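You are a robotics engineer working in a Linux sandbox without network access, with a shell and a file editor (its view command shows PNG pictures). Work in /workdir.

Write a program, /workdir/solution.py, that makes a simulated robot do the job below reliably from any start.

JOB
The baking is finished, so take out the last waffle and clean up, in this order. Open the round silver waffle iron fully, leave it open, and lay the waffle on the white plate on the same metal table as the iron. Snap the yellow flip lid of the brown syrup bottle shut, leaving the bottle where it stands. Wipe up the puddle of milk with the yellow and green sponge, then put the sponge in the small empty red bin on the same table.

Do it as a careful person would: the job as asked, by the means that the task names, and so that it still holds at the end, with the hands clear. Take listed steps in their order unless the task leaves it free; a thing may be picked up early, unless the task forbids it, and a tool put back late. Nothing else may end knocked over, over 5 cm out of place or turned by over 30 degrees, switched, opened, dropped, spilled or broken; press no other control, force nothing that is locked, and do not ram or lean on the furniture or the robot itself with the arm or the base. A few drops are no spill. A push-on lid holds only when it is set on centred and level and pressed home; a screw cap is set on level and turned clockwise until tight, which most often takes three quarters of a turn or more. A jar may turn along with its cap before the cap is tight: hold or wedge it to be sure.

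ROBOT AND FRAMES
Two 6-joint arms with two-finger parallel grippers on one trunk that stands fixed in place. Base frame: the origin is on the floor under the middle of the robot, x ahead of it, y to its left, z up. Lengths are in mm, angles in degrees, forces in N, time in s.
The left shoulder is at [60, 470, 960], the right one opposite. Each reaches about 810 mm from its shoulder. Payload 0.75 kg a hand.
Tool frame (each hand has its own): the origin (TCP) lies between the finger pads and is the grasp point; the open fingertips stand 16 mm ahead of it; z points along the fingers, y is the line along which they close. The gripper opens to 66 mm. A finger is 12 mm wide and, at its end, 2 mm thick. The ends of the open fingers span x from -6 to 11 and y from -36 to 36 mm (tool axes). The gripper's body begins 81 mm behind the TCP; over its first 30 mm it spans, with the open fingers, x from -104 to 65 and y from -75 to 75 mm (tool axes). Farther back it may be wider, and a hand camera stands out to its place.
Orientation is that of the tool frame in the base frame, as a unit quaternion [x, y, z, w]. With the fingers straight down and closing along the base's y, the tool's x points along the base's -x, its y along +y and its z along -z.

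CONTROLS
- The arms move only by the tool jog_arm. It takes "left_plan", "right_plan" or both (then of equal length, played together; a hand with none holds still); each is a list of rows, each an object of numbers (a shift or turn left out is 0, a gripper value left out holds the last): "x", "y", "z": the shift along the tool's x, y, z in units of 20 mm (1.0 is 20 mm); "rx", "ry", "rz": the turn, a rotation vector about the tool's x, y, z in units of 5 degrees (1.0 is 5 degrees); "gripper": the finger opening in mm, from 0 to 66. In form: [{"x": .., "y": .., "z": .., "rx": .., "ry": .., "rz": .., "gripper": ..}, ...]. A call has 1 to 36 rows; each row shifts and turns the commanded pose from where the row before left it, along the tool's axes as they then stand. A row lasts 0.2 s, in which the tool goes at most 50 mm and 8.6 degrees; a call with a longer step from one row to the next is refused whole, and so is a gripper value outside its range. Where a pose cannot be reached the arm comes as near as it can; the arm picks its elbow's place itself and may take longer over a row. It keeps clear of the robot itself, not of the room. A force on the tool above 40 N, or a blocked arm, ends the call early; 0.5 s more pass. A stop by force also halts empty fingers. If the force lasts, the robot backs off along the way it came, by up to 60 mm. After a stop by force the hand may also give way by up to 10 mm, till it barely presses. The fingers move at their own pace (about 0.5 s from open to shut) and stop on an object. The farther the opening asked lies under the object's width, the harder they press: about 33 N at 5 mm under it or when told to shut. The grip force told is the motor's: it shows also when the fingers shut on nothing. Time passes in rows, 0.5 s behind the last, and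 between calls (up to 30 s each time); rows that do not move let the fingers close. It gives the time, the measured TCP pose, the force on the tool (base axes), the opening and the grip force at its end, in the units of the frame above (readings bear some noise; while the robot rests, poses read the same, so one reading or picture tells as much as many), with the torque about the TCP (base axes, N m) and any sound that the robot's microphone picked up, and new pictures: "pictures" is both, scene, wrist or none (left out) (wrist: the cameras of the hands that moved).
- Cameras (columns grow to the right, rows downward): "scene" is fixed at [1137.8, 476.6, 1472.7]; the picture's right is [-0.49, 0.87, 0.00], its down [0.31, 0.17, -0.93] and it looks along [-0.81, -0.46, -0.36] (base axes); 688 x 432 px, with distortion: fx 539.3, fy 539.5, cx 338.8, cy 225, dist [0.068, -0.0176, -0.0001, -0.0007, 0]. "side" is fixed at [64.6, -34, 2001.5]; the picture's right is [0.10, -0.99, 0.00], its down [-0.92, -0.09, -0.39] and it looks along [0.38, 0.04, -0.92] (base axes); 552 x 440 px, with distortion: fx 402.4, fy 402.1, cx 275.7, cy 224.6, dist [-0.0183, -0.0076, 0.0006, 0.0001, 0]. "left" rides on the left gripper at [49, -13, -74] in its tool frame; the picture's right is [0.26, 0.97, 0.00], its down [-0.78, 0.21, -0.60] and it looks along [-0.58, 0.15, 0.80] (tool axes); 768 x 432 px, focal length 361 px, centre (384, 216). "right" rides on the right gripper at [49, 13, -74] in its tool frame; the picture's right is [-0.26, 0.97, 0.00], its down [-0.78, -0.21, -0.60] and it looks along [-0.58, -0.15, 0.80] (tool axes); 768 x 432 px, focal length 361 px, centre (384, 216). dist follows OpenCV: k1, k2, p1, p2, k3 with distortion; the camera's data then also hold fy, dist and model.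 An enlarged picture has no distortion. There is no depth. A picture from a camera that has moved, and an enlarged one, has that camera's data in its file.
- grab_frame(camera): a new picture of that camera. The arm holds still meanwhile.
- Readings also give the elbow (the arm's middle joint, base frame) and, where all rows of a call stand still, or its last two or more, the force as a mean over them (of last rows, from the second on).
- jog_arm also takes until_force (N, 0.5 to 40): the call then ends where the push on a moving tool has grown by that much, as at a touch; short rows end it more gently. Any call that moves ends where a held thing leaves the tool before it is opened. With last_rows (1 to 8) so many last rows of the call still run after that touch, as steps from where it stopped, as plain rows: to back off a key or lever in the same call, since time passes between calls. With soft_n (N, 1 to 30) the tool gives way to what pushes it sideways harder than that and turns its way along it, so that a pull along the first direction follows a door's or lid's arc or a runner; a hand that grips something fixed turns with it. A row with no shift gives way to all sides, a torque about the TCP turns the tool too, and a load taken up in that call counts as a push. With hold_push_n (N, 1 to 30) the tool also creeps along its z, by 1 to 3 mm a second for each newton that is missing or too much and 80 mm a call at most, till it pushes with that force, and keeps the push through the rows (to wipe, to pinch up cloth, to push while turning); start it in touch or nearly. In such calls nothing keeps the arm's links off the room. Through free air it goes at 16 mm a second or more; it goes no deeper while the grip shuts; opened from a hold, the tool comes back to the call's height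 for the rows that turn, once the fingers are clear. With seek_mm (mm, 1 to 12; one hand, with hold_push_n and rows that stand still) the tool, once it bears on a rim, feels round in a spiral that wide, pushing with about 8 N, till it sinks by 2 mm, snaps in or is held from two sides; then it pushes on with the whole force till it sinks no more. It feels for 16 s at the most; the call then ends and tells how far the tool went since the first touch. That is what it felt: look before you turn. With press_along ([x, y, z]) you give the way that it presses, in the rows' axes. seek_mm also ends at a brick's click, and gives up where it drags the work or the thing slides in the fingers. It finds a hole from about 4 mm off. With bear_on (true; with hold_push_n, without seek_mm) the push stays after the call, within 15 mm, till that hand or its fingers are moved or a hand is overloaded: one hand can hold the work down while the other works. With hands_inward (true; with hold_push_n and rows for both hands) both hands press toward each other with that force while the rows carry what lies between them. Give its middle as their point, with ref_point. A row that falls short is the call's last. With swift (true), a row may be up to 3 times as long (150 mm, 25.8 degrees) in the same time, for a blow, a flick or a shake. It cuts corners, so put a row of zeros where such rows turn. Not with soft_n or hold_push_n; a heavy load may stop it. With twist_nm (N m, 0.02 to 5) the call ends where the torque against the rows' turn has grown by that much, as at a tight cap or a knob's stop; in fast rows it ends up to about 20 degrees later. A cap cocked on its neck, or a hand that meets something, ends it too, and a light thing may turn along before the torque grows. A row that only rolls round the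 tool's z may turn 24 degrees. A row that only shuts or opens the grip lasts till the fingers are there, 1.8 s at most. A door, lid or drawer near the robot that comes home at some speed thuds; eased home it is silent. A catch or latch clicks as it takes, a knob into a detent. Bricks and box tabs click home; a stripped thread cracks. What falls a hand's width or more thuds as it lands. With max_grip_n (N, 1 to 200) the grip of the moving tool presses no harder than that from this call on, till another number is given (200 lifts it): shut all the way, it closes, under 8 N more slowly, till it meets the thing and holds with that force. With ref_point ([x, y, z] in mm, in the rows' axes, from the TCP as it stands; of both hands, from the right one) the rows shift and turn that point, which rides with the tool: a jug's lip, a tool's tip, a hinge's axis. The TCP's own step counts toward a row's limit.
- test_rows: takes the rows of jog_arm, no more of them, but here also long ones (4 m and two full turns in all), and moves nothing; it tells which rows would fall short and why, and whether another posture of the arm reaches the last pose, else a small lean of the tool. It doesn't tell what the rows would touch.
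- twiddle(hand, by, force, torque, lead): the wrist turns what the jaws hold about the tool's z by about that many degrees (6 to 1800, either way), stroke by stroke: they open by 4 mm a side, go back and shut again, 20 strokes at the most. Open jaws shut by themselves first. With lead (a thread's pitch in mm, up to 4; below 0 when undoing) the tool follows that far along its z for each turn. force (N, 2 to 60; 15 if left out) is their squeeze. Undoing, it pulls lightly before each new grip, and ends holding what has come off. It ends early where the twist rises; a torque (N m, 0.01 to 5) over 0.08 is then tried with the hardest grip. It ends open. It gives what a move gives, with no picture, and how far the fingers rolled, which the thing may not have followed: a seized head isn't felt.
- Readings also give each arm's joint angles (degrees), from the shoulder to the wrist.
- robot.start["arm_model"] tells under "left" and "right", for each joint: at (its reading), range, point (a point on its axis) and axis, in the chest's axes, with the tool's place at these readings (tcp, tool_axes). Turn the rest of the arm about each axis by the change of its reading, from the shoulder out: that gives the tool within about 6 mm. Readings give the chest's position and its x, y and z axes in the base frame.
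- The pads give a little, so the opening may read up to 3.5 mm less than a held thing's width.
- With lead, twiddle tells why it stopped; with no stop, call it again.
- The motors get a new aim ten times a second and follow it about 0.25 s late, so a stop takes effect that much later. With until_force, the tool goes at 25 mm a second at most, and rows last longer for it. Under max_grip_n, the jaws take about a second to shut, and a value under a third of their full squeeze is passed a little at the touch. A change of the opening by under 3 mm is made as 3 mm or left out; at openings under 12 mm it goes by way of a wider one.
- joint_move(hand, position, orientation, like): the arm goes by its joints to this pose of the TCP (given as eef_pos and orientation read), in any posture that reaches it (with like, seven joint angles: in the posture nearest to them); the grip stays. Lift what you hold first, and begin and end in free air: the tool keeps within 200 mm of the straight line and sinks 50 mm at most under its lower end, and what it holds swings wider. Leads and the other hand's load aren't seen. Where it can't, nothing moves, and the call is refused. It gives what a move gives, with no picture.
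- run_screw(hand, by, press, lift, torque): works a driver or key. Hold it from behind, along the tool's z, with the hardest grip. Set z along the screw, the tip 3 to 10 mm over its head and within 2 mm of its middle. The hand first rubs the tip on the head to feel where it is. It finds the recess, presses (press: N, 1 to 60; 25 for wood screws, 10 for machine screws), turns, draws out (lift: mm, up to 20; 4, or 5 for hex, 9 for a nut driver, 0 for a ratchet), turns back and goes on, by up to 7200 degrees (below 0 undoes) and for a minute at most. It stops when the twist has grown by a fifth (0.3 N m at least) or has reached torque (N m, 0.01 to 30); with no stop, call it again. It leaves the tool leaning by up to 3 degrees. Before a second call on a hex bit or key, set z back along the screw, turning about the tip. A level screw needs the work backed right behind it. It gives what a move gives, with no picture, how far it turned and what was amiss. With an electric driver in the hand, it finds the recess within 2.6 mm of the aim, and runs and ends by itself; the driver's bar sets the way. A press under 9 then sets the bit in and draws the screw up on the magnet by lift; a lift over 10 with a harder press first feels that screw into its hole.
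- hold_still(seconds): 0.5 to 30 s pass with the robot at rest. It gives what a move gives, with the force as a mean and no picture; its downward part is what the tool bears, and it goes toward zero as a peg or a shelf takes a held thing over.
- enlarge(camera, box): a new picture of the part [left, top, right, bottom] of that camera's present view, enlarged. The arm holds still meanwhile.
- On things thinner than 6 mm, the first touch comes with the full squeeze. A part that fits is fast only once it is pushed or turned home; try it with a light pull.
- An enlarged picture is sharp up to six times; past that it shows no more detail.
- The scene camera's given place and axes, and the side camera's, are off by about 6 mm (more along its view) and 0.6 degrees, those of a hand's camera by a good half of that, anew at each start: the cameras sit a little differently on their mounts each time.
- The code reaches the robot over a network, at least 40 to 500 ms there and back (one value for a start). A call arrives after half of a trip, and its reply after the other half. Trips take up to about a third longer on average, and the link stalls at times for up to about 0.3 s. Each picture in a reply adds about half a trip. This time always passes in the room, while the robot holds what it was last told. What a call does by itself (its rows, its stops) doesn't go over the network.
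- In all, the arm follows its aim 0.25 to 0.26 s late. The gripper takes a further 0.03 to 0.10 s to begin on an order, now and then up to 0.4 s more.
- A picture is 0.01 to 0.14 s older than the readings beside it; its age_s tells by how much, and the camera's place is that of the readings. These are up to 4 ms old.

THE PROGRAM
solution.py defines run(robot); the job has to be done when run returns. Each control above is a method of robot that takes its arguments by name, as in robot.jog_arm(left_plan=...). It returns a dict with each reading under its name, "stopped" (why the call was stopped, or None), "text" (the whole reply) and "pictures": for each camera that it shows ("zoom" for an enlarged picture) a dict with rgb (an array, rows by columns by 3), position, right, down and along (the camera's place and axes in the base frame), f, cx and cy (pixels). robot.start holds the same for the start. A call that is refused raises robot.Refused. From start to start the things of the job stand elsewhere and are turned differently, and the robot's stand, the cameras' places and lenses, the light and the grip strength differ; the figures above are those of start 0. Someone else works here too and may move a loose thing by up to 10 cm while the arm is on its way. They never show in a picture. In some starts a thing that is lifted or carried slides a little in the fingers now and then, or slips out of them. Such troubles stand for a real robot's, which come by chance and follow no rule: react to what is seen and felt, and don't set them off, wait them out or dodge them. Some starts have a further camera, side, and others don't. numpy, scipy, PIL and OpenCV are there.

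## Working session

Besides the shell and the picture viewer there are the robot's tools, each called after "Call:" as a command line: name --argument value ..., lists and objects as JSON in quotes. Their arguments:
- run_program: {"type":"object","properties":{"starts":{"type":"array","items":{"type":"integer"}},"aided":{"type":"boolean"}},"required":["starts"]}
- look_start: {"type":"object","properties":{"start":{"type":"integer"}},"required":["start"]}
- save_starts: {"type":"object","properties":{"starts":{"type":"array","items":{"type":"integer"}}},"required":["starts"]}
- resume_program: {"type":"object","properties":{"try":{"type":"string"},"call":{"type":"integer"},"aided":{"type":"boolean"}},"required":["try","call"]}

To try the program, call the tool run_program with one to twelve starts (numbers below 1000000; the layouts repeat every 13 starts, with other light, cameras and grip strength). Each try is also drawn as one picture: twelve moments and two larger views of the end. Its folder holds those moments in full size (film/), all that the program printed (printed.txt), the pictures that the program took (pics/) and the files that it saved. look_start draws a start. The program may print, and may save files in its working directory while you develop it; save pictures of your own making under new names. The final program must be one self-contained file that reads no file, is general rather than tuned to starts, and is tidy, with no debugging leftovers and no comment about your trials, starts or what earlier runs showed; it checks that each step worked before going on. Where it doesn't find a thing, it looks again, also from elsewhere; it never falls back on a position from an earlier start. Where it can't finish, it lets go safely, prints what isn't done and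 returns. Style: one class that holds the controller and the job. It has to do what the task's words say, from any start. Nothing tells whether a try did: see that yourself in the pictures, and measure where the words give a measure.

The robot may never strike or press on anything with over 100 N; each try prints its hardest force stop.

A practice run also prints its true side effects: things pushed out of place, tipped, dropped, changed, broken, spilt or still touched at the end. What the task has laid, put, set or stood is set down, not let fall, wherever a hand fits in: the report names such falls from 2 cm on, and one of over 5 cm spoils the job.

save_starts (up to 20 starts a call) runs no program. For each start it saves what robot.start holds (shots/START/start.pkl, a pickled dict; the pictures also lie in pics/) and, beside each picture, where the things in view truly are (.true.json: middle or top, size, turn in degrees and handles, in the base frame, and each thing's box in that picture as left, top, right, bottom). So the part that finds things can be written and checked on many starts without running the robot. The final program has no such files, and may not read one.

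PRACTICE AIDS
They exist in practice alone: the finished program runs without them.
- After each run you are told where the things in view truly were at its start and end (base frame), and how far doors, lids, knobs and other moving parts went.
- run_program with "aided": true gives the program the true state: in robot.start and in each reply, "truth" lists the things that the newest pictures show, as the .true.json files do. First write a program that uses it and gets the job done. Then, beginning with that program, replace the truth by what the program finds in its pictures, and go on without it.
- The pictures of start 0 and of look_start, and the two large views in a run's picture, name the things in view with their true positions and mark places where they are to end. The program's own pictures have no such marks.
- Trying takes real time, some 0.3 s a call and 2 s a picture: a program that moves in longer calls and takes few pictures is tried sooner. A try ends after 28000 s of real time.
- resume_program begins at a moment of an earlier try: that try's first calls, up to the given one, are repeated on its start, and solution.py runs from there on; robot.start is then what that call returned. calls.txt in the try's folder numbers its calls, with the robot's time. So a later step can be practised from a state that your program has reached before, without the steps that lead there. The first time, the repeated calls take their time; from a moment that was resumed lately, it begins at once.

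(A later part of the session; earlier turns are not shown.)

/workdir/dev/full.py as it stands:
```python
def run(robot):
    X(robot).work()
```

```bash
cd /workdir && ls && ls dev && wc -l dev/base.py dev/job.py dev/dbg.py dev/full.py && cat dev/mk && cat dev/base.py
```

```text
__pycache__
dev
pics
runs
shots
solution.py
start0
view
ba.py
ba2.py
ba3.py
base.py
c1.py
c2.py
c3.py
c4.py
c5.py
c6.py
c7.py
dbg.py
e1.py
e10.py
e11.py
e2.py
e3.py
e4.py
e5.py
e6.py
e7.py
e8.py
e9.py
full.py
job.py
job_old.py
k1.py
k2.py
kin.py
lag.py
lag2.py
lag3.py
lib0.py
m.py
mk
mont.py
off.py
ov.py
rp.py
tab.py
vis.py
z.py
  603 dev/base.py
  297 dev/job.py
   27 dev/dbg.py
    2 dev/full.py
  929 total
#!/bin/sh
cd /workdir/dev; cat base.py job.py dbg.py ${1:-full}.py > ../solution.py; python3 -m py_compile ../solution.py
from contextlib import suppress
from functools import partial
from itertools import combinations
from types import SimpleNamespace

import cv2
import numpy as np
from scipy.optimize import least_squares
from scipy.spatial import ConvexHull
from scipy.spatial.transform import Rotation

HANDS = ("left", "right")
JOINTS = [0, 1, 3, 4, 5, 6]
UP = np.array([0.0, 0.0, 1.0])
FINGER_CORNERS = np.array([[8.0, -33.5, 16.0], [8.0, 33.5, 16.0]])
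CIRCLE = np.array([[np.cos(a), np.sin(a), 0.0] for a in np.radians(np.arange(0, 360, 5))])


def turned(vector):
    """Rotation matrix of a rotation vector in degrees."""
    return cv2.Rodrigues(np.radians(np.asarray(vector, float)))[0]


def turn_of(matrix):
    """Rotation vector, in degrees, of a rotation matrix."""
    return Rotation.from_matrix(matrix).as_rotvec(degrees=True)


def heading(azimuth):
    """Level unit vector at an azimuth."""
    return np.array([np.cos(np.radians(azimuth)), np.sin(np.radians(azimuth)), 0.0])


def azimuth_of(vector):
    """Azimuth of a vector."""
    return np.degrees(np.arctan2(vector[1], vector[0]))


def along(yaw):
    """Of the two azimuths along a thing's length, the one that suits the right hand."""
    return (yaw + 60) % 180 - 60


def apart(one, other):
    """Level distance between two points."""
    return np.linalg.norm((one - other)[:2])


def fingertip(opening):
    """The tip, in the tool frame, of the finger on the tool's y side."""
    return np.array([2.0, opening / 2, 16.0])


def tool(azimuth, pitch, roll=0.0):
    """Tool axes with the fingers pointing at an azimuth, pitched below level and rolled."""
    return turned([0, 0, azimuth]) @ turned([0, 90 + pitch, 0]) @ turned([0, 0, roll])


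def soften(residuals, scale):
    """Residuals whose squares grow only slowly for outliers."""
    return np.sign(residuals) * scale * np.sqrt(np.log1p((residuals / scale) ** 2))


def disc(radius, bottom, top):
    """Points around a round slab."""
    return np.vstack([radius * CIRCLE[::2] + height * UP for height in (bottom, top)])


def block(length, width, corner, bottom, top):
    """Points around a block with rounded corners."""
    arc = (CIRCLE[::3] @ turned([0, 0, 7.5]))
    outline = corner * arc + np.sign(arc) * [length / 2 - corner, width / 2 - corner, 0]
    return np.vstack([outline + height * UP for height in (bottom, top)])


def round_patch(radius):
    """A round kernel on the grid of the work area."""
    return cv2.getStructuringElement(cv2.MORPH_ELLIPSE, (2 * int(radius / CELL) + 1,) * 2)


def flip_cap(angle):
    """The bottle's cap, with its hinge on the x side and its lid open by an angle."""
    hinge = np.array([19.0, 0.0, 167.0])
    lid = [disc(18.7, 166.2, 174.3), block(6, 14, 0.5, 168, 170) - [20, 0, 0]]
    return [disc(18.7, 151.2, 164.6)] + [hinge + (part - hinge) @ turned([0, angle, 0]).T for part in lid]


CLEAR_HEIGHT = 1100
CELL = 2.0
GRID = np.stack(np.meshgrid(np.arange(160, 860, CELL), np.arange(-620, 620, CELL), 0.0), -1)[:, :, 0]
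PLATE_RADIUS, PLATE_RIM = 99.5, 19.0
SPONGE = SimpleNamespace(name="sponge", colour=(100, 165, 0.35, 30), height=30, size=70, roughness=2.5,
                         shape=lambda: [block(92.5, 62.5, 7, 26.5, 30)], guesses=[[20], [80], [140]])
BIN = SimpleNamespace(name="bin", colour=(-20, 12, 0.45, 35), height=40, size=100, roughness=3.0,
                      shape=lambda: [np.vstack([block(144, 73, 2, 0, 1), block(148.5, 81, 2, 53, 54)])], guesses=[[10], [55], [100], [145]])
CAP = SimpleNamespace(name="bottle", colour=(38, 62, 0.4, 70), height=166, size=40, roughness=2.0,
                      shape=flip_cap, guesses=[[yaw, 70] for yaw in (30, 120, 210, 300)] + [[90, 5]])
WAFFLE = SimpleNamespace(name="waffle", colour=(20, 41, 0.45, 75), height=40, size=150, roughness=6.0,
                         shape=lambda top: [disc(83, top - 10, top - 3)], guesses=[[1, 50]])
SURVEY = {
    "right": [(420, -400, 1150, 90, 90, 0), (330, -350, 1150, 55, 90, 0), (280, -340, 1150, 15, 90, 0),
              (200, -280, 1230, 35, 85, 0), (280, -220, 1150, 15, 90, 0), (280, -110, 1150, 15, 90, 0),
              (300, -130, 1130, -20, 90, 0), (280, -150, 1150, 30, 75, 30), (300, -160, 1150, 15, 75, -30),
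              (340, -130, 1150, -5, 65, -70), (330, -130, 1140, -10, 45, -95), (300, -140, 1140, -10, 25, -110)],
    "left": [(280, 280, 1150, -15, 90, 0), (280, 110, 1150, -15, 90, 0), (300, 110, 1100, -55, 90, 0),
             (400, 160, 1080, -90, 90, 0), (300, 250, 1180, -60, 85, 0), (350, 160, 1100, -20, 65, 45),
             (280, 140, 1120, -5, 45, 85), (330, 60, 1100, -60, 75, -10), (340, 20, 1100, -75, 62, -50),
             (370, -20, 1100, -65, 52, -85), (380, 60, 1100, -80, 35, -95)]}
REST = {"right": (300, -420, 1160, 0, 90, 0), "left": (300, 380, 1160, 0, 90, 0)}


class Setback(Exception):
    """A step did not work out."""


class Base:
    def __init__(self, robot):
        self.robot = robot
        self.reading = dict(robot.start)
        self.model = robot.start["arm_model"]
        self.chest = np.array(robot.start["chest position"], float)
        self.error = {hand: np.zeros(12) for hand in HANDS}
        self.shift = {hand: np.zeros(3) for hand in HANDS}
        self.lead, self.command, self.goal = {}, {}, {}
        self.held = dict.fromkeys(HANDS)
        self.sounds = ""
        self.table, self.iron, self.puddle, self.seen = None, None, None, {}
        self.mount, self.optics, self.fingers, self.white = {}, {}, {}, {}
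        for hand in HANDS:
            self.lead[hand] = np.array([0, 0, -0.4, 0, 0, 0])
            self.adopt_pose(hand)
            picture = robot.start["pictures"][hand]
            position, axes = self.pose(hand)
            facing = np.transpose([picture["right"], picture["down"], picture["along"]])
            self.mount[hand] = axes.T @ (picture["position"] - position), axes.T @ facing
            self.optics[hand] = np.array([[picture["f"], 0, picture["cx"] - 0.5],
                                          [0, picture["f"], picture["cy"] - 0.5], [0, 0, 1]])

    # ---------------------------------------------------------------- kinematics

    def chain(self, hand, angles):
        """Tool position, tool axes and Jacobian (per degree) at six joint angles."""
        model = self.model[hand]
        axes, origin, pivots, hinges = np.eye(3), self.chest, [], []
        for joint, angle in zip(JOINTS, angles):
            point, axis = np.array(model["point"][joint]), np.array(model["axis"][joint])
            pivots.append(origin + axes @ point)
            hinges.append(axes @ axis)
            axes = axes @ turned(axis * (angle - model["at"][joint]))
            origin = pivots[-1] - axes @ point
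        position = origin + axes @ model["tcp"]
        jacobian = np.vstack([np.radians(np.cross(hinges, position - pivots)).T, np.transpose(hinges)])
        return position, axes @ Rotation.from_matrix(np.transpose(model["tool_axes"])).as_matrix(), jacobian

    def solve(self, hand, position, axes, angles):
        """Joint angles near the given ones at which the model has this pose."""
        for _ in range(25):
            at, facing, jacobian = self.chain(hand, angles)
            miss = np.r_[position - at, turn_of(axes @ facing.T)]
            if np.abs(miss).max() < 0.01:
                break
            step = np.linalg.solve(jacobian.T @ jacobian + 1e-3 * np.eye(6), jacobian.T @ miss)
            angles = angles + step * min(1.0, 15 / np.abs(step).max())
        return angles

    def angles(self, hand):
        """Joint angles as read, freed of noise by the steadier pose reading."""
        axes = Rotation.from_quat(self.reading[hand + "_orientation"]).as_matrix()
        rough = np.array(self.reading[hand + "_joint angles"], float)[JOINTS]
        return self.solve(hand, np.array(self.reading[hand + "_eef_pos"], float), axes, rough)

    def pose(self, hand, angles=None):
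        """Calibrated tool pose at these joint readings (the present ones if none are given)."""
        angles = self.angles(hand) if angles is None else angles
        position, axes, _ = self.chain(hand, angles + self.error[hand][:6])
        return position + self.shift[hand], axes

    def where(self, hand, point):
        """Where a point of the tool frame is now."""
        position, axes = self.pose(hand)
        return position + axes @ point

    def bearing(self, hand, point):
        """Azimuth of a point from a hand's shoulder."""
        return azimuth_of(point - self.chest - self.model[hand]["point"][0])

    def angles_for(self, hand, position, axes, near):
        """Joint readings at which the tool truly has this pose."""
        offsets = self.error[hand][:6]
        angles = self.solve(hand, position - self.shift[hand], axes, near + offsets) - offsets
        low, high = np.array(self.model[hand]["range"])[JOINTS].T
        within = np.all((angles > low + [2, 2, 10, 2, 2, 2]) & (angles < high - 2))
        if not within or np.linalg.norm(self.pose(hand, angles)[0] - position) > 1:
            raise Setback(f"the {hand} hand cannot reach {np.round(position)}")
        return angles

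    # -------------------------------------------------------------------- motion

    def adopt_pose(self, hand):
        """Take the measured pose as the one that was aimed at."""
        self.goal[hand] = self.angles(hand)
        self.command[hand] = self.chain(hand, self.goal[hand] + self.lead[hand])[:2]

    def drag(self, hand, angles, way):
        """How far each joint trails its command while it turns that way."""
        reach = np.linalg.norm((self.chain(hand, angles)[0] - self.chest - self.model[hand]["point"][0])[:2])
        return np.where(way > 0, [0.2, 0.2, 0.2, 0.6, 0.3, 0.2], [-0.3, -0.0046 * reach, -0.9, -0.35, -0.3, -0.3])

    def rows_to(self, hand, angles, opening=None):
        """Rows that take the command to these joint angles."""
        (start, facing), (position, axes, _) = self.command[hand], self.chain(hand, angles)
        turn = turn_of(facing.T @ axes)
        count = int(max(np.linalg.norm(position - start) / 49, np.linalg.norm(turn) / 8.4)) + 1
        rows = []
        for i in range(count):
            shift = (facing @ turned(turn * i / count)).T @ (position - start)
            values = np.r_[shift / 20, turn / 5] / count
            rows.append(dict(zip(("x", "y", "z", "rx", "ry", "rz"), values.tolist())))
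            if opening is not None:
                rows[-1]["gripper"] = float(opening)
        self.command[hand] = position, axes
        return rows

    def play(self, hand, rows, **options):
        """Play rows; False if they were cut short only because the grip slackened."""
        for first in range(0, len(rows), 36):
            reply = self.robot.jog_arm(**{hand + "_plan": rows[first:first + 36]}, **options)
            self.reading.update(reply)
            self.sounds += str(reply.get("heard", ""))
            if reply["stopped"] or "out of reach" in reply["text"]:
                print('STOP', (reply['stopped'] or 'reach')[:70], reply[hand+'_opening'], reply[hand+'_gripper_force'],reply.get('heard',''),reply['time'])
                self.lead[hand] = np.mean([self.drag(hand, self.angles(hand), way) for way in (1, -1)], 0)
                self.adopt_pose(hand)
                if "left the tool" in reply["text"]:
                    return False
                raise Setback(f"the {hand} arm was stopped")
        return True

    def move(self, hand, way, step=35.0, turn=6.5, opening=None, free=True):
        """Go through poses on straight lines, with the command ahead by the joints' drag.

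        A held thing is checked on the way. In free air, a tool that ends well off its goal is sent there again.
        """
        for _ in range(10):
            rows = []
            for angles in self.postures(hand, way, step, turn):
                change = angles - self.goal[hand]
                self.lead[hand] += (self.drag(hand, angles, change) - self.lead[hand]) * (1 - np.exp(-np.abs(change) / 0.3))
                self.goal[hand] = angles
                rows += self.rows_to(hand, angles + self.lead[hand], opening)
            arrived = self.play(hand, rows)
            self.check_hold(hand)
            if arrived:
                break
        else:
            raise Setback(f"the {hand} arm does not get on")
        if free and np.linalg.norm(self.pose(hand)[0] - way[-1][0]) > 9:
            print('  resync', hand, self.pose(hand)[0] - way[-1][0])
            self.adopt_pose(hand)
            self.move(hand, way[-1:], step, turn, opening, free=False)

    def reach(self, hand, point, way, **options):
        """Move so that a point of the tool frame goes through the way's positions."""
        self.move(hand, [(position - axes @ point, axes) for position, axes in way], **options)

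    def visit(self, hand, place):
        """Go to a place given as x, y, z, azimuth, pitch and roll."""
        self.move(hand, [(np.array(place[:3], float), tool(*place[3:]))])

    def rise(self, hand):
        """Go straight up until the hand is above the things on the table."""
        position, axes = self.pose(hand)
        if position[2] < CLEAR_HEIGHT - 20:
            above = np.r_[position[:2], CLEAR_HEIGHT]
            back = heading(self.bearing(hand, position))
            ways = [[(position + 25 * UP, axes), (above - by * back, axes)] for by in (0, 40, 80, 120, 160)]
            self.move(hand, next(filter(partial(self.can_follow, hand), ways), ways[-1]), step=20)

    def park(self, hand):
        """Take a hand out of the way."""
        self.rise(hand)
        self.visit(hand, REST[hand])

    def grasp(self, hand, name, opening, force):
        """Shut the fingers on a thing, to no less than an opening and with no more than a force."""
        self.held[hand] = SimpleNamespace(name=name, opening=opening, pose=self.pose(hand))
        self.play(hand, [{"gripper": opening}] * 2, max_grip_n=force)
        print('  grasp',name,self.reading[hand+'_opening'],self.reading[hand+'_gripper_force'])
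        self.check_hold(hand)

    def check_hold(self, hand):
        """Tighten a grip that has gone slack; raises if it finds nothing."""
        held, force = self.held[hand], hand + "_gripper_force"
        if held and self.reading[force] < 1.2:
            self.play(hand, [{"gripper": held.opening}] * 2)
            if self.reading[force] < 1.2:
                self.held[hand] = None
< truncated lines 357-413 >
... self.placed(SimpleNamespace(hand=hand, angles=self.angles(hand), rgb=picture["rgb"]))

    def lens(self, hand):
        """Calibrated place and axes of a hand's camera in the tool frame."""
        place, axes = self.mount[hand]
        return place + self.error[hand][6:9], axes @ turned(self.error[hand][9:12])

    def placed(self, view):
        """Give a view its camera's place and the matrix that takes directions to pixels."""
        position, axes = self.pose(view.hand, view.angles)
        place, facing = self.lens(view.hand)
        view.eye = position + axes @ place
        view.matrix = self.optics[view.hand] @ (axes @ facing).T
        return view

    @staticmethod
    def project(view, points):
        """Pixels of points."""
        pixels = (points - view.eye) @ view.matrix.T
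        return pixels[..., :2] / np.maximum(pixels[..., 2:], 1.0)

    @staticmethod
    def rays(view, pixels):
        """Unit directions through pixels."""
        back = np.linalg.inv(view.matrix)
        rays = pixels @ back[:, :2].T + back[:, 2]
        return rays / np.linalg.norm(rays, axis=-1, keepdims=True)

    def at_height(self, view, pixels, height):
        """The points at a height that pixels show."""
        rays = self.rays(view, pixels)
        return view.eye + rays * (height - view.eye[2]) / np.minimum(rays[..., 2:], -0.02)

    def gaps(self, one, other, pixels, partners):
        """By how many pixels the rays of matched features miss each other."""
        base = other.eye - one.eye
        first, second = self.rays(one, pixels), self.rays(other, partners)
        spread = np.sqrt((np.cross(base, first) ** 2 + np.cross(base, second) ** 2).sum(1))
        return self.optics[one.hand][0, 0] * (np.cross(base, first) * second).sum(1) / spread

    def matched_features(self, views):
        """Features that pairs of views share."""
        sift, found, pairs = cv2.SIFT_create(1500, contrastThreshold=0.02), [], []
        for view in views:
            grey = cv2.GaussianBlur(cv2.cvtColor(view.rgb, cv2.COLOR_RGB2GRAY), (0, 0), 0.7)
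            keys, marks = sift.detectAndCompute(grey, np.uint8(~self.fingers[view.hand]))
            if len(keys) < 10:
                continue
            pixels = np.array([key.pt for key in keys])
            for other, its_pixels, its_marks in found:
                best = [a for a, b in cv2.BFMatcher().knnMatch(marks, its_marks, 2) if a.distance < 0.7 * b.distance]
                here, there = pixels[[m.queryIdx for m in best]], its_pixels[[m.trainIdx for m in best]]
                likely = np.abs(self.gaps(view, other, here, there)) < 25
                if likely.sum() > 8:
                    pairs.append((view, other, here[likely], there[likely]))
            found.append((view, pixels, marks))
        return pairs

    def finger_corners(self, hand, views):
        """Mark the open fingers, which are dark in all views, and give the pixels of their corners."""
        bright = np.sort([view.rgb.max(2) for view in views], 0)[-2]
        dark = cv2.medianBlur(bright, 3) < 0.35 * np.median(bright)
        _, labels, stats, middles = cv2.connectedComponentsWithStats(np.uint8(dark))
        both = sorted(1 + np.argsort(stats[1:, 4])[-2:], key=lambda label: middles[label, 0])
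        self.fingers[hand] = cv2.dilate(np.uint8(np.isin(labels, both)), np.ones((9, 9), np.uint8)) > 0
        corners = []
        for label, inward in zip(both, (0.6, -0.6)):
            pixels = np.argwhere(labels == label)[:, ::-1]
            corners.append(pixels[np.argmax(pixels @ [inward, -1])])
        return np.array(corners)

    def calibrate(self, hand, views):
        """Fit the joints' offsets and the camera's mount so that the views agree with each other."""
        corners = self.finger_corners(hand, views)
        pairs = self.matched_features(views)
        expected = np.array([0.3, 0.3, 0.3, 3, 3, 3, 3, 3, 3, 0.2, 0.2, 0.2])

        def misfit(error, scale):
            self.error[hand] = error
            for view in views:
                self.placed(view)
            place, facing = self.lens(hand)
            tips = self.project(SimpleNamespace(eye=place, matrix=self.optics[hand] @ facing.T), FINGER_CORNERS)
            gaps = np.concatenate([self.gaps(*pair) for pair in pairs])
            return np.r_[soften(gaps, scale), soften((tips - corners).ravel(), 10.0), error / expected]

        for scale in (5.0, 2.0, 0.8):
            self.error[hand] = least_squares(misfit, self.error[hand], args=(scale,), max_nfev=12, x_scale=expected).x
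        print(hand,self.error[hand],sum(len(p[2]) for p in pairs),np.median(np.abs(np.concatenate([self.gaps(*pair) for pair in pairs]))).round(2))
        upright = [view.angles for view in views if self.pose(hand, view.angles)[1][2, 2] < -0.9]
        self.shift[hand] += np.mean([self.chain(hand, at)[0] - self.pose(hand, at)[0] for at in upright], 0)
        for view in views:
            self.placed(view)
        samples = np.concatenate([view.rgb[::4, ::4].reshape(-1, 3) for view in views]).astype(float)
        pale = samples[(samples.min(1) > 70) & (samples.max(1) < np.minimum(235, 1.5 * samples.min(1)))]
        self.white[hand] = np.median(pale / pale.mean(1, keepdims=True), 0)

    def colours(self, view, blur=0.8):
        """Smoothed and white-balanced red, green and blue of a view."""
        smooth = cv2.GaussianBlur(view.rgb.astype(np.float32), (0, 0), blur)
        return np.float32(smooth / self.white[view.hand] + 4).transpose(2, 0, 1)

    def lamp_spots(self, view, sign):
        """Middle and radius, in pixels, of small red (sign 1) or green (-1) spots on bright metal."""
        red, green, blue = self.colours(view)
        tint = sign * np.log(red / green)
        metal = (np.abs(np.log(red / blue)) < 0.3) & (np.abs(tint) < 0.12) & (green > 45) & ~self.fingers[view.hand]
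        spots = []
        for outline in cv2.findContours(np.uint8((tint > 0.11) & (red + green > 70)), cv2.RETR_EXTERNAL, 1)[0]:
            area = cv2.contourArea(outline)
            if not 12 < area < 2500:
                continue
            middle, sizes, _ = cv2.fitEllipse(outline)
            radius = max(sizes) / 2
            ring = np.int32(middle + (1.3 * radius + 2) * CIRCLE[:, :2])
            if min(sizes) > 0.8 * radius and area > 0.7 * np.prod(sizes) and np.all((ring >= 0) & (ring < metal.shape[::-1])):
                if metal[ring[:, 1], ring[:, 0]].mean() > 0.9:
                    spots.append((np.array(middle), radius))
        return spots

    def lamp_place(self, views, sign):
        """The point at which the most views agree on a lamp of that colour, or None."""
        sights = [(view, *spot) for view in views for spot in self.lamp_spots(view, sign)]

        def meeting(some):
            across = [np.eye(3) - np.outer(*[self.rays(view, pixel)] * 2) for view, pixel, _ in some]
            return np.linalg.lstsq(np.vstack(across), np.hstack([a @ s[0].eye for a, s in zip(across, some)]), rcond=None)[0]

        def agrees(point, view, pixel, radius):
            size = radius * (view.matrix[2] @ (point - view.eye)) / self.optics[view.hand][0, 0]
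            return np.linalg.norm(self.project(view, point) - pixel) < 0.6 * radius and 4 < size < 10

        best = []
        for pair in combinations(sights, 2):
            if pair[0][0] is not pair[1][0]:
                point = meeting(pair)
                best = max(best, [sight for sight in sights if agrees(point, *sight)], key=len)
        return meeting(best) if len(best) >= 3 else None

    def coloured(self, view, colour):
        """Mask of the pixels with a hue in a range and a least saturation and brightness."""
        low, high, saturation, brightness = colour
        hue, rich, value = cv2.split(cv2.cvtColor(cv2.merge(list(self.colours(view))), cv2.COLOR_RGB2HSV))
        mask = ((hue - low) % 360 < high - low) & (rich > saturation) & (value > brightness)
        return cv2.morphologyEx(np.uint8(mask), cv2.MORPH_OPEN, np.ones((3, 3), np.uint8))

    def from_above(self, view, image, height):
        """An image laid over the grid of the work area at a height above the table, and where that is in view."""
        pixels = np.float32(self.project(view, GRID + (self.table + height) * UP))
        seen = cv2.remap(np.uint8(~self.fingers[view.hand]), pixels, None, cv2.INTER_NEAREST) > 0
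        return cv2.remap(np.float32(image), pixels, None, cv2.INTER_LINEAR, borderMode=cv2.BORDER_REPLICATE), seen

    def outlines(self, views, colour, height, size):
        """The place where the views best agree on a patch of colour, and its free outline in each of them."""
        masks = [self.coloured(view, colour) for view in views]
        votes = 0.0
        for view, mask in zip(views, masks):
            hits, seen = self.from_above(view, mask, height)
            votes = votes + seen * (hits - 0.3)
        votes = cv2.GaussianBlur(np.float32(votes), (0, 0), size / 4 / CELL)
        middle = GRID.reshape(-1, 3)[votes.argmax()] + (self.table + height) * UP
        found = []
        for view, mask in zip(views, masks) if votes.max() > 0.1 else ():
            near = self.project(view, middle + np.vstack([CIRCLE[::6] * size * part for part in (0.2, 0.45)]))
            edges = [edge[:, 0] for edge in cv2.findContours(mask, cv2.RETR_EXTERNAL, cv2.CHAIN_APPROX_NONE)[0]
                     if len(edge) > 40 and any(cv2.pointPolygonTest(edge, tuple(p), True) > -12 for p in near)]
            if edges:
                edge = np.vstack(edges)[::3]
                inside = np.all((edge > 1) & (edge < np.array(mask.shape[::-1]) - 2), 1)
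                edge = edge[inside & ~self.fingers[view.hand][edge[:, 1], edge[:, 0]]]
                found += [(view, edge)] if len(edge) > 10 else []
        return middle, found

    def off_outline(self, view, parts, pixels):
        """How many mm pixels lie outside the outline of a body made of convex parts."""
        sides = [ConvexHull(self.project(view, part), qhull_options="QJ").equations for part in parts]
        scale = view.matrix[2] @ (parts[0].mean(0) - view.eye) / self.optics[view.hand][0, 0]
        return scale * np.min([(pixels @ side[:, :2].T + side[:, 2]).max(1) for side in sides], 0)

    def locate(self, thing, views):
        """Fit a thing's shape to its outlines: its foot, its yaw and any further measure, or None."""
        middle, outlines = self.outlines(views, thing.colour, thing.height, thing.size)
        if not outlines:
            return None

        def misfit(state):
            foot, axes = np.r_[state[:2], self.table], turned([0, 0, state[2]])
            parts = [foot + part @ axes.T for part in thing.shape(*state[3:])]
            return np.concatenate([self.off_outline(view, parts, edge) for view, edge in outlines])

        rough = [least_squares(misfit, np.r_[middle[:2], guess], loss="soft_l1", f_scale=2, diff_step=1e-4, max_nfev=15)
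                 for guess in thing.guesses]
        best = min(rough, key=lambda fit: fit.cost)
        best = least_squares(misfit, best.x, loss="cauchy", diff_step=1e-4, max_nfev=25)
        print('  ',thing.name,best.x,len(best.fun),np.mean(np.abs(best.fun) < thing.roughness).round(2))
        if len(best.fun) < 30 or np.mean(np.abs(best.fun) < thing.roughness) < 0.55:
            return None
        return SimpleNamespace(foot=np.r_[best.x[:2], self.table], yaw=best.x[2], measure=best.x[-1])

    def plate_in(self, views):
        """The middle of the plate's foot, from the round edge of its rim, or None."""
        ring = np.zeros((2, 105, 105), np.float32)
        for angle in np.radians(np.arange(0, 360, 0.5)):
            column, row = np.rint(52 + PLATE_RADIUS / CELL * np.array([np.cos(angle), np.sin(angle)])).astype(int)
            ring[:, row, column] += np.array([np.cos(2 * angle), np.sin(2 * angle)]) / 720
        brim = np.float32(np.abs(np.hypot(*np.mgrid[-52:53, -52:53]) * CELL - PLATE_RADIUS + 8) < 4)
        score = 0.0
        for view in views:
            light, seen = self.from_above(view, self.colours(view).mean(0), PLATE_RIM)
            smooth = cv2.GaussianBlur(np.log(light), (0, 0), 0.8)
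            down, across = np.gradient(smooth)
            slope = cv2.erode(np.uint8(seen), np.ones((5, 5))) * (across + 1j * down) ** 2 / (across ** 2 + down ** 2 + 1e-4)
            round_edge = cv2.filter2D(np.float32(slope.real), -1, ring[0]) + cv2.filter2D(np.float32(slope.imag), -1, ring[1])
            dark = np.float32(seen & (light < 0.55 * np.percentile(view.rgb, 95)))
            score = score + round_edge - cv2.filter2D(dark, -1, brim / brim.sum())
        best=GRID.reshape(-1, 3)[score.argmax()]
        print('   plate',best[:2],round(score.max()/len(views),2),round(score[np.linalg.norm(GRID-best,axis=2)>30].max()/len(views),2))
        return SimpleNamespace(foot=best + self.table * UP) if score.max() > 0.35 * len(views) ** 0.5 else None

    def relief(self, views):
        """Fine light and dark marks on the table's pale surface that several views agree on; NaN elsewhere."""
        layers = []
        for view in views:
            smooth = self.colours(view, 1.5)
            pale = (smooth.max(0) < 1.4 * smooth.min(0)) & (smooth.mean(0) > 0.3 * np.percentile(smooth, 95))
            pale = cv2.erode(cv2.morphologyEx(np.uint8(pale), cv2.MORPH_CLOSE, np.ones((9, 9))), np.ones((5, 5)))
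            light, seen = self.from_above(view, np.log(self.colours(view, 0.6).mean(0)), 0.5)
            seen &= self.from_above(view, pale, 0.5)[0] > 0.99
            around, weight = (cv2.GaussianBlur(np.float32(image), (0, 0), 3) for image in (light * seen, seen))
            layers.append(np.where(seen, light - around / (weight + 1e-6), np.nan))
        shared = np.isfinite(layers).sum(0) >= 2
        relief = np.full(shared.shape, np.nan, np.float32)
        relief[shared] = np.nanmedian(np.array(layers)[:, shared], 0)
        return relief

    def puddle_in(self, views):
        """Points of the outlined smooth patch that hides the table's slots, or None."""
        relief = self.relief(views)
        smooth = cv2.morphologyEx(np.uint8(relief > -0.035), cv2.MORPH_OPEN, round_patch(23))
        lined = cv2.dilate(np.uint8(relief < -0.025), round_patch(6))
        count, labels = cv2.connectedComponents(smooth)
        best, puddle = 0.65, None
        for patch in (labels == label for label in range(1, count)):
            points = GRID[patch] + self.table * UP
            outlined = lined[patch & (cv2.erode(np.uint8(patch), None) == 0)].mean()
            free = apart(points.mean(0), self.iron.foot) > 150 and apart(points.mean(0), self.model["right"]["point"][0]) < 540
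            if free: print('   patch',points.min(0)[:2],points.max(0)[:2],len(points)*4,outlined.round(2),free)
            if free and outlined > best and np.ptp(points, axis=0).max() < 150:
                best, puddle = outlined, points
        return puddle
```

```bash
cd /workdir && cat dev/job.py && cat dev/dbg.py dev/full.py
```

```text
class Job(Base):
    # ------------------------------------------------------------------- looking

    def look_at(self, hand, target, distance, azimuth, pitch=90, roll=0):
        """Look at a point between the fingers, leaning the hand farther if it cannot get there."""
        place, facing = self.lens(hand)
        sight = place + distance * facing @ [0.0, -0.2, 0.98]
        for lean in range(0, 40, 6):
            axes = tool(azimuth, pitch - lean, roll)
            way = [(target - axes @ sight, axes)]
            if self.can_follow(hand, way):
                self.move(hand, way)
                break
        return self.look(hand)

    def tour(self, hand, places):
        """Views from places high above the table."""
        self.rise(hand)
        views = []
        for place in places:
            self.visit(hand, place)
            views.append(self.look(hand))
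        return views

    def find(self, hand, name, finder, height, stations):
        """Look closely where a thing was last seen; if it is not there, search the table for it."""
        for _ in range(3):
            if self.seen.get(name):
                target = self.seen[name].foot + height * UP
                self.seen[name] = finder([self.look_at(hand, target, *station) for station in stations])
                if self.seen[name] and apart(self.seen[name].foot, target) < 40:
                    return self.seen[name]
            if not self.seen.get(name):
                self.seen[name] = finder(self.tour(hand, SURVEY[hand][:5]))
        raise Setback(f"the {name} was not found")

    def iron_in(self, views):
        """The shut iron's hinge, middle and yaw, from the two lamps on its lid, or None."""
        red, green = self.lamp_place(views, 1), self.lamp_place(views, -1)
        if red is None or green is None or abs(np.linalg.norm(red - green) - 36.5) > 4:
            return None
        yaw = azimuth_of(red - green) - 90
        hinge = (red + green) / 2 + 182.5 * heading(yaw) - 38.3 * UP
        return SimpleNamespace(hinge=hinge, yaw=yaw, foot=hinge - 116 * heading(yaw) - 56 * UP)

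    def look_around(self):
        """Calibrate both arms on views of the table, and find the things on it."""
        irons = {}
        for hand in HANDS:
            views = self.tour(hand, SURVEY[hand])
            self.calibrate(hand, views)
            irons[hand] = self.iron_in(views)
            if not irons[hand]:
                raise Setback("the waffle iron was not found")
            self.park("left")
        self.iron = irons["right"]
        self.table = self.iron.foot[2]
        self.shift["left"] += self.iron.foot - irons["left"].foot
        self.seen = {thing.name: self.locate(thing, views[:9]) for thing in (CAP, SPONGE, BIN)}
        self.puddle = self.puddle_in(views[:5])
        self.keep('A',views)

    # ------------------------------------------------------------ iron and waffle

    def open_iron(self, again):
        """Lift the lid by its handle with one finger until it leans back on its stop."""
        if again:
            self.iron = self.iron_in(self.tour("right", SURVEY["right"][4:])) or self.iron
        iron, tip = self.iron, fingertip(66)

        def under_handle(angle, radius):
            arm = radius * (np.sin(np.radians(angle)) * UP - np.cos(np.radians(angle)) * heading(iron.yaw))
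            axes = tool(iron.yaw + np.interp(angle, [30, 80], [5, 32]), np.interp(angle, [0, 45, 100], [10, 25, 15]), -90)
            return iron.hinge + arm + 22 * heading(iron.yaw + 90), axes

        before, axes = under_handle(0, 285)
        self.reach("right", tip, [(before + 190 * UP - 20 * heading(iron.yaw), axes), (before, axes)])
        self.settle("right")
        self.reach("right", tip, [under_handle(0, 250)], step=8, free=False)
        extra = 0.0
        for angle in (6, 14, 26, 38, 50, 62, 74, 84, 93, 102):
            self.reach("right", tip, [under_handle(angle, 251 + extra)], step=14, free=False)
            arm = self.where("right", tip) - iron.hinge
            extra = np.clip(extra + 0.6 * (251 - np.hypot(arm @ heading(iron.yaw), arm[2])), -6, 6)
        end, axes = under_handle(102, 251)
        self.reach("right", tip, [(end + 30 * UP - 8 * heading(iron.yaw), axes),
                                  (end + 45 * UP - 100 * heading(iron.yaw + 30), axes)], step=15)
        self.park("right")

    def lead_tip(self, middle, azimuth, steps, **options):
        """Lead the left hand's lower fingertip through steps of (inward, up, pitch, opening) about a point."""
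        for inward, up, pitch, opening in steps:
            way = [(middle + inward * heading(azimuth) + up * UP, tool(azimuth, pitch, -90))]
            self.reach("left", fingertip(opening), way, **{"step": 5, "turn": 2.5, "opening": opening, **options})
            self.wdbg(middle,azimuth,inward,up)

    def notch_of(self, view, waffle, near):
        """Azimuth, close to a given one, that leads into the waffle through a notch, and the radius there."""
        edge = np.vstack([edge for _, edge in self.outlines([view], WAFFLE.colour, waffle.measure, WAFFLE.size)[1]])
        inward = waffle.foot - self.at_height(view, edge, self.table + waffle.measure - 5)
        radii = np.hypot(inward[:, 0], inward[:, 1])
        aside = (azimuth_of(inward.T) - near + 180) % 360 - 180
        best = np.argmin(np.where(np.abs(aside) < 20, radii, np.inf))
        return near + aside[best], radii[best]

    def draw_over_rim(self, middle, azimuth, radius):
        """Pinch the waffle's edge and draw it out over the iron's rim; gives where its middle is then."""
        lead = partial(self.lead_tip, middle, azimuth)
        lead([(-radius - 8, 60, 42, 40), (-radius - 8, 24, 55, 40)], step=25)
        self.settle("left")
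        lead([(-radius - 4, -2, 55, 40), (-66, -3, 55, 40), (-56, -2, 42, 40), (-56, -2, 42, 29), (-56, -2, 42, 19)], free=False)
        self.grasp("left", "waffle", 4.5, 4)
        lead([(-58, 16, 42, 4.5), (-80, 24, 44, 4.5), (-136, 24, 48, 4.5)])
        self.release("left", 18)
        lead([(-139, 17, 50, 38), (-146, 9, 50, 66)], free=False)
        return middle - 67 * heading(azimuth)

    def lift_waffle(self, middle):
        """Take a deep hold of the waffle where it hangs over, and lift it."""
        lead = partial(self.lead_tip, middle, self.bearing("left", middle) - 16)
        lead([(-93, -8, 42, 66), (-59, -8, 42, 66)])
        lead([(-58, -1, 42, 48), (-57, 7, 42, 32), (-57, 12, 42, 19)], free=False)
        self.grasp("left", "waffle", 6.5, 6)
        lead([(-52, 60, 42, 6.5), (-44, 138, 42, 6.5)], step=10)

    def lay_waffle(self, plate):
        """Set the waffle's far edge on the plate, lower the rest and draw the finger out from under it."""
        lead = partial(self.lead_tip, plate, self.bearing("left", plate) - 18)
        lead([(2, 170, 42, 6.5), (2, 125, 42, 6.5), (-18, 95, 42, 6.5), (-42, 60, 42, 6.5), (-53, 30, 42, 6.5), (-53, 19, 42, 6.5)], step=9)
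        self.release("left", 18)
        lead([(-57, 14, 45, 34), (-70, 15, 55, 34), (-84, 20, 62, 34), (-98, 29, 62, 34), (-115, 70, 55, 34)], free=False)
        lead([(-120, 150, 60, 66)], step=25)

    def serve_waffle(self, again):
        self.visit("left", (280, 130, 1150, -20, 90, 0))
        plate = self.plate_in([self.look("left")])
        V = [self.look_at("left", self.iron.foot + 56 * UP, *station) for station in ((300, -60, 75, -10), (230, -55, 60, -70))]
        waffle = self.locate(WAFFLE, V)
        self.keep('W',V,plate)
        if not waffle or abs(waffle.measure - 54) > 4 or apart(waffle.foot, self.iron.foot) > 16:
            self.keep('F',[self.look_at("left", (self.iron.foot+plate.foot)/2, *s) for s in ((380,-60,75,-10),(380,-90,85,0),(380,-10,85,0))]); print('WAFFLE LOST'); self.park('left'); return
        middle = waffle.foot + 40 * UP
        self.lift_waffle(self.draw_over_rim(middle, *self.notch_of(V[1], waffle, self.bearing("left", middle))))
        self.lay_waffle(plate.foot)
        V = [self.look_at("left", plate.foot, *station) for station in ((330, -70, 80), (330, -15, 85))]
        waffle, plate = self.locate(WAFFLE, V), self.plate_in(V)
        self.keep('L',V)
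        self.park("left")

    # -------------------------------------------------------------------- bottle

    def press_lid(self, cap):
        """Swing the bottle's lid down with the shut fingers and press it; whether it clicked."""
        back, axes, tip = heading(cap.yaw), tool((cap.yaw + 60) % 180 - 60, 90), fingertip(0)
        angle = max(cap.measure, 15)

        def on_lid(angle):
            swing = turned(angle * np.cross(UP, back))
            return cap.foot + (19 + min(angle / 8, 5)) * back + 167 * UP + swing @ (7.3 * UP - 28 * back)

        behind = on_lid(angle + 20) + 14 * back
        self.reach("right", tip, [(behind + 70 * UP, axes), (behind, axes)], opening=0, step=20)
        self.settle("right")
        self.sounds = ""
        self.reach("right", tip, [(on_lid(part), axes) for part in np.linspace(angle, 14, 5)], step=4, free=False)
        for depth in (0, 5, 10, 16, 23):
            if "click" not in self.sounds:
                self.reach("right", tip, [(on_lid(0) - depth * UP, axes)], step=3, free=False)
        self.reach("right", tip, [(on_lid(0) + 15 * UP, axes)], step=4, free=False)
        self.reach("right", tip, [(on_lid(0) + 80 * UP, axes)], opening=66)
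        return "click" in self.sounds

    def shut_bottle(self, again):
        find = partial(self.find, "right", CAP.name, partial(self.locate, CAP), CAP.height)
        clicked = self.press_lid(find([(200, 10, 80), (170, 70, 88)]))
        if find([(170, 70, 88), (200, 10, 80)]).measure > (12 if clicked else 0):
            raise Setback("the bottle's lid did not snap shut")

    # -------------------------------------------------------------------- sponge

    def hold_sponge_at(self, places, azimuth, pitch=65, **options):
        """Move the right hand so that the held sponge's foot goes through places."""
        way = [(place - 10 * heading(azimuth) + 14 * UP, tool(azimuth, pitch)) for place in places]
        self.reach("right", fingertip(0), way, **options); self.sdbg('at',places[-1])

    def take_sponge(self):
        """Grasp the sponge across its width, one finger first since the fingers barely span it."""
        sponge = self.find("right", SPONGE.name, partial(self.locate, SPONGE), SPONGE.height, [(280, 40, 85)])
        self.hold_sponge_at([sponge.foot + 75 * UP - 55 * heading(along(sponge.yaw))], along(sponge.yaw), opening=66, step=20)
        before, sponge = sponge, self.locate(SPONGE, [self.look("right")])
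        if not sponge or apart(sponge.foot, before.foot) > 12:
            raise Setback("the sponge has moved")
        azimuth = along(before.yaw) + (sponge.yaw - before.yaw + 90) % 180 - 90
        axes = tool(azimuth, 65)
        side = np.sign(axes[:, 1] @ (sponge.foot - self.iron.foot))
        leaning, tip = turned(-18 * side * heading(azimuth)) @ axes, fingertip(66 * side)

        def beside(outward, height):
            return sponge.foot - 10 * heading(azimuth) + outward * side * axes[:, 1] + height * UP

        self.reach("right", tip, [(beside(38, 44), leaning)], step=15, turn=4)
        self.settle("right"); self.sdbg('above')
        self.reach("right", tip, [(beside(38, 21), leaning), (beside(30, 19), leaning), (beside(27, 14), axes)], step=4, turn=3, free=False); self.sdbg('down')
        self.grasp("right", "sponge", 24, 10); self.sdbg('grip')
        self.hold_sponge_at([sponge.foot + 22 * UP], azimuth, step=6)
        if self.reading["right_opening"] < 27:
            raise Setback("the sponge hangs askew in the fingers")
        return sponge.foot, azimuth

    def surroundings(self):
        """Points along the feet of the bin, the bottle and the iron."""
        tub = self.seen[BIN.name]
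        walls = CIRCLE / np.abs(CIRCLE).max(1, keepdims=True) * [73, 38, 0] @ turned([0, 0, tub.yaw]).T
        return np.vstack([tub.foot + walls, self.seen[CAP.name].foot + 38 * CIRCLE, self.iron.foot + 110 * CIRCLE])

    def carry_sponge(self, place, azimuth):
        """Carry the sponge to above a place, no higher than it has to be."""
        position, axes = self.pose("right")
        way = np.linspace(position, place, 20)[:, None]
        height = 22 if np.linalg.norm((way - self.surroundings())[..., :2], axis=2).min() > 50 else 72
        self.move("right", [(np.r_[position[:2], self.table + 29 + height], axes)], step=10)
        self.hold_sponge_at([place + height * UP], azimuth, step=15, turn=5)

    def strokes(self, azimuth):
        """A loop of places for the sponge that covers the puddle and keeps off the things around it."""
        axes = turned([0, 0, azimuth])
        puddle, around = self.puddle @ axes, self.surroundings() @ axes
        middle = (puddle.min(0) + puddle.max(0)) / 2
        swing = np.maximum(np.ptp(puddle, axis=0) / 2 - [20, 8, 0], [16, 16, 0])
        shares = np.array([[a, b, 0] for a in np.linspace(0, 1, 11) for b in np.linspace(0, 1, 21)])
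        loop = []
        for corner in swing * [[-1, 0, 0], [-1, 1, 0], [1, 1, 0], [1, 0, 0], [1, -1, 0], [-1, -1, 0]]:
            clear = [spot for spot in middle + corner * shares if not np.all(np.abs(around - spot)[:, :2] < [46, 29], 1).any()]
            loop.append(axes @ min(clear or [middle], key=partial(apart, middle + corner)))
        return loop

    def wipe_up(self, again):
        if self.puddle is None:
            self.puddle = self.puddle_in(self.tour("right", SURVEY["right"][:7]))
        if self.puddle is None:
            raise Setback("the puddle was not found")
        self.find("right", BIN.name, partial(self.locate, BIN), BIN.height, [(320, 10, 85)])
        self.keep('S')
        home, yaw = self.take_sponge()
        azimuth = self.iron.yaw + 90
        loop = self.strokes(azimuth)
        start = (loop[0] + loop[1]) / 2
        self.carry_sponge(start, azimuth)
        places = [start] + loop[1:] + [loop[0], loop[3]] + loop[4:] + loop[::-1] + [start]
        self.hold_sponge_at(np.array(places) - (9 if again else 6) * UP, azimuth, step=7, free=False)
        self.carry_sponge(home, yaw)
        self.let_go("right")
        V = [self.look_at("right", self.puddle.mean(0), *station) for station in ((330, 85, 88), (330, 35, 88), (340, -10, 88))]
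        self.keep('D',V,self.puddle,None)

    def bin_sponge(self, again):
        tub = self.find("right", BIN.name, partial(self.locate, BIN), BIN.height, [(300, 0, 88), (300, 60, 88)])
        self.take_sponge()
        azimuth, floor = along(tub.yaw), tub.foot + 4 * UP
        self.carry_sponge(tub.foot, azimuth)
        self.hold_sponge_at([floor + 62 * UP], azimuth, step=6)
        self.settle("right"); self.keep('H',[self.look('right')])
        for height, pitch in ((48, 84), (32, 98)):
            self.hold_sponge_at([floor + height * UP], azimuth, pitch, step=5, turn=3, free=False)
        self.release("right", 44); self.sdbg(44)
        for height, opening in ((33, 55), (38, 60), (45, 66)):
            self.hold_sponge_at([floor + height * UP], azimuth, 98, step=3, free=False)
            self.release("right", opening); self.sdbg(opening)
        self.hold_sponge_at([floor + 130 * UP], azimuth, 90, step=15)
        V = [self.look_at("right", tub.foot + 30 * UP, *station) for station in ((280, 70, 90), (280, 0, 90))]
        self.keep('E',V)

    # ------------------------------------------------------------------- the job

    def work(self):
        """Take the steps in their order, trying each anew after a setback."""
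        steps = [("looking around", lambda again: self.look_around()), ("opening the waffle iron", self.open_iron),
                 ("laying the waffle on the plate", self.serve_waffle), ("shutting the bottle", self.shut_bottle),
                 ("wiping up the milk", self.wipe_up), ("putting the sponge in the bin", self.bin_sponge)][self.first:]
        setbacks = 0
        while steps and setbacks < 5:
            try:
                steps[0][1](setbacks > 0)
                steps, setbacks = steps[1:], 0
            except (Setback, self.robot.Refused) as trouble:
                print(f"Setback in {steps[0][0]}: {trouble}")
                setbacks += 1
                for hand in HANDS:
                    with suppress(Setback, self.robot.Refused):
                        self.let_go(hand)
        for hand in HANDS:
            with suppress(Setback, self.robot.Refused):
                self.park(hand)
        if steps:
            print("Not done: " + ", ".join(name for name, _ in steps))
import pickle,glob
np.set_printoptions(precision=1,suppress=True,linewidth=200)
class X(Job):
    first=0; W=0; S=0
    def T(s,cam='side'):
        return {t['name']:t for t in s.robot.grab_frame(camera=cam).get('truth',[])}
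    def wdbg(s,mid,az,*a):
        g=s.reading['left_opening']; t=s.where('left',fingertip(g))-mid; x=[]
        if s.W: T=s.T('left'); w=T.get('waffle',{}); x=w.get('centre'),w.get('top_z'),T.get('waffle iron',{}).get('centre'),T.get('side plate',{}).get('centre')
        print('W',*np.round(a),'r %.0f z %.0f'%(t@heading(az),t[2]),g,s.reading['left_gripper_force'],*x)
    def sdbg(s,*a):
        x=[]
        if s.S: T=s.T('right'); w=T.get('sponge',{}); x=w.get('centre'),w.get('top_z'),T.get('small bin',{}).get('centre')
        print('S',*a,s.where('right',fingertip(0)),s.reading['right_opening'],s.reading['right_gripper_force'],*x)
    def keep(s,name,*extra):
        pickle.dump(({k:v for k,v in vars(s).items() if k!='robot'},*extra),open(f'state{name}{int(s.reading["time"])}.pkl','wb'))
def resumed(robot):
    for f in sorted(glob.glob(f'/workdir/runs/*/state?{int(robot.start["time"])}.pkl'))[::-1]:
        st=pickle.load(open(f,'rb'))
        if abs(st[0]['reading']['time']-robot.start['time'])<.15 and np.allclose(st[0]['reading']['left_eef_pos']+st[0]['reading']['right_eef_pos'],robot.start['left_eef_pos']+robot.start['right_eef_pos'],atol=1):
            b=X.__new__(X); vars(b).update(st[0]); b.robot=robot; return (b,*st[1:])
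    raise Exception('no state %s'%robot.start['time'])
import builtins
LOG=open('log.txt','w')
def print(*a):
    builtins.print(*a,file=LOG,flush=True)
    if str(a[0])[:3] in('Set','Not','WAF','!!!'): builtins.print(*a)
def run(robot):
    X(robot).work()
```

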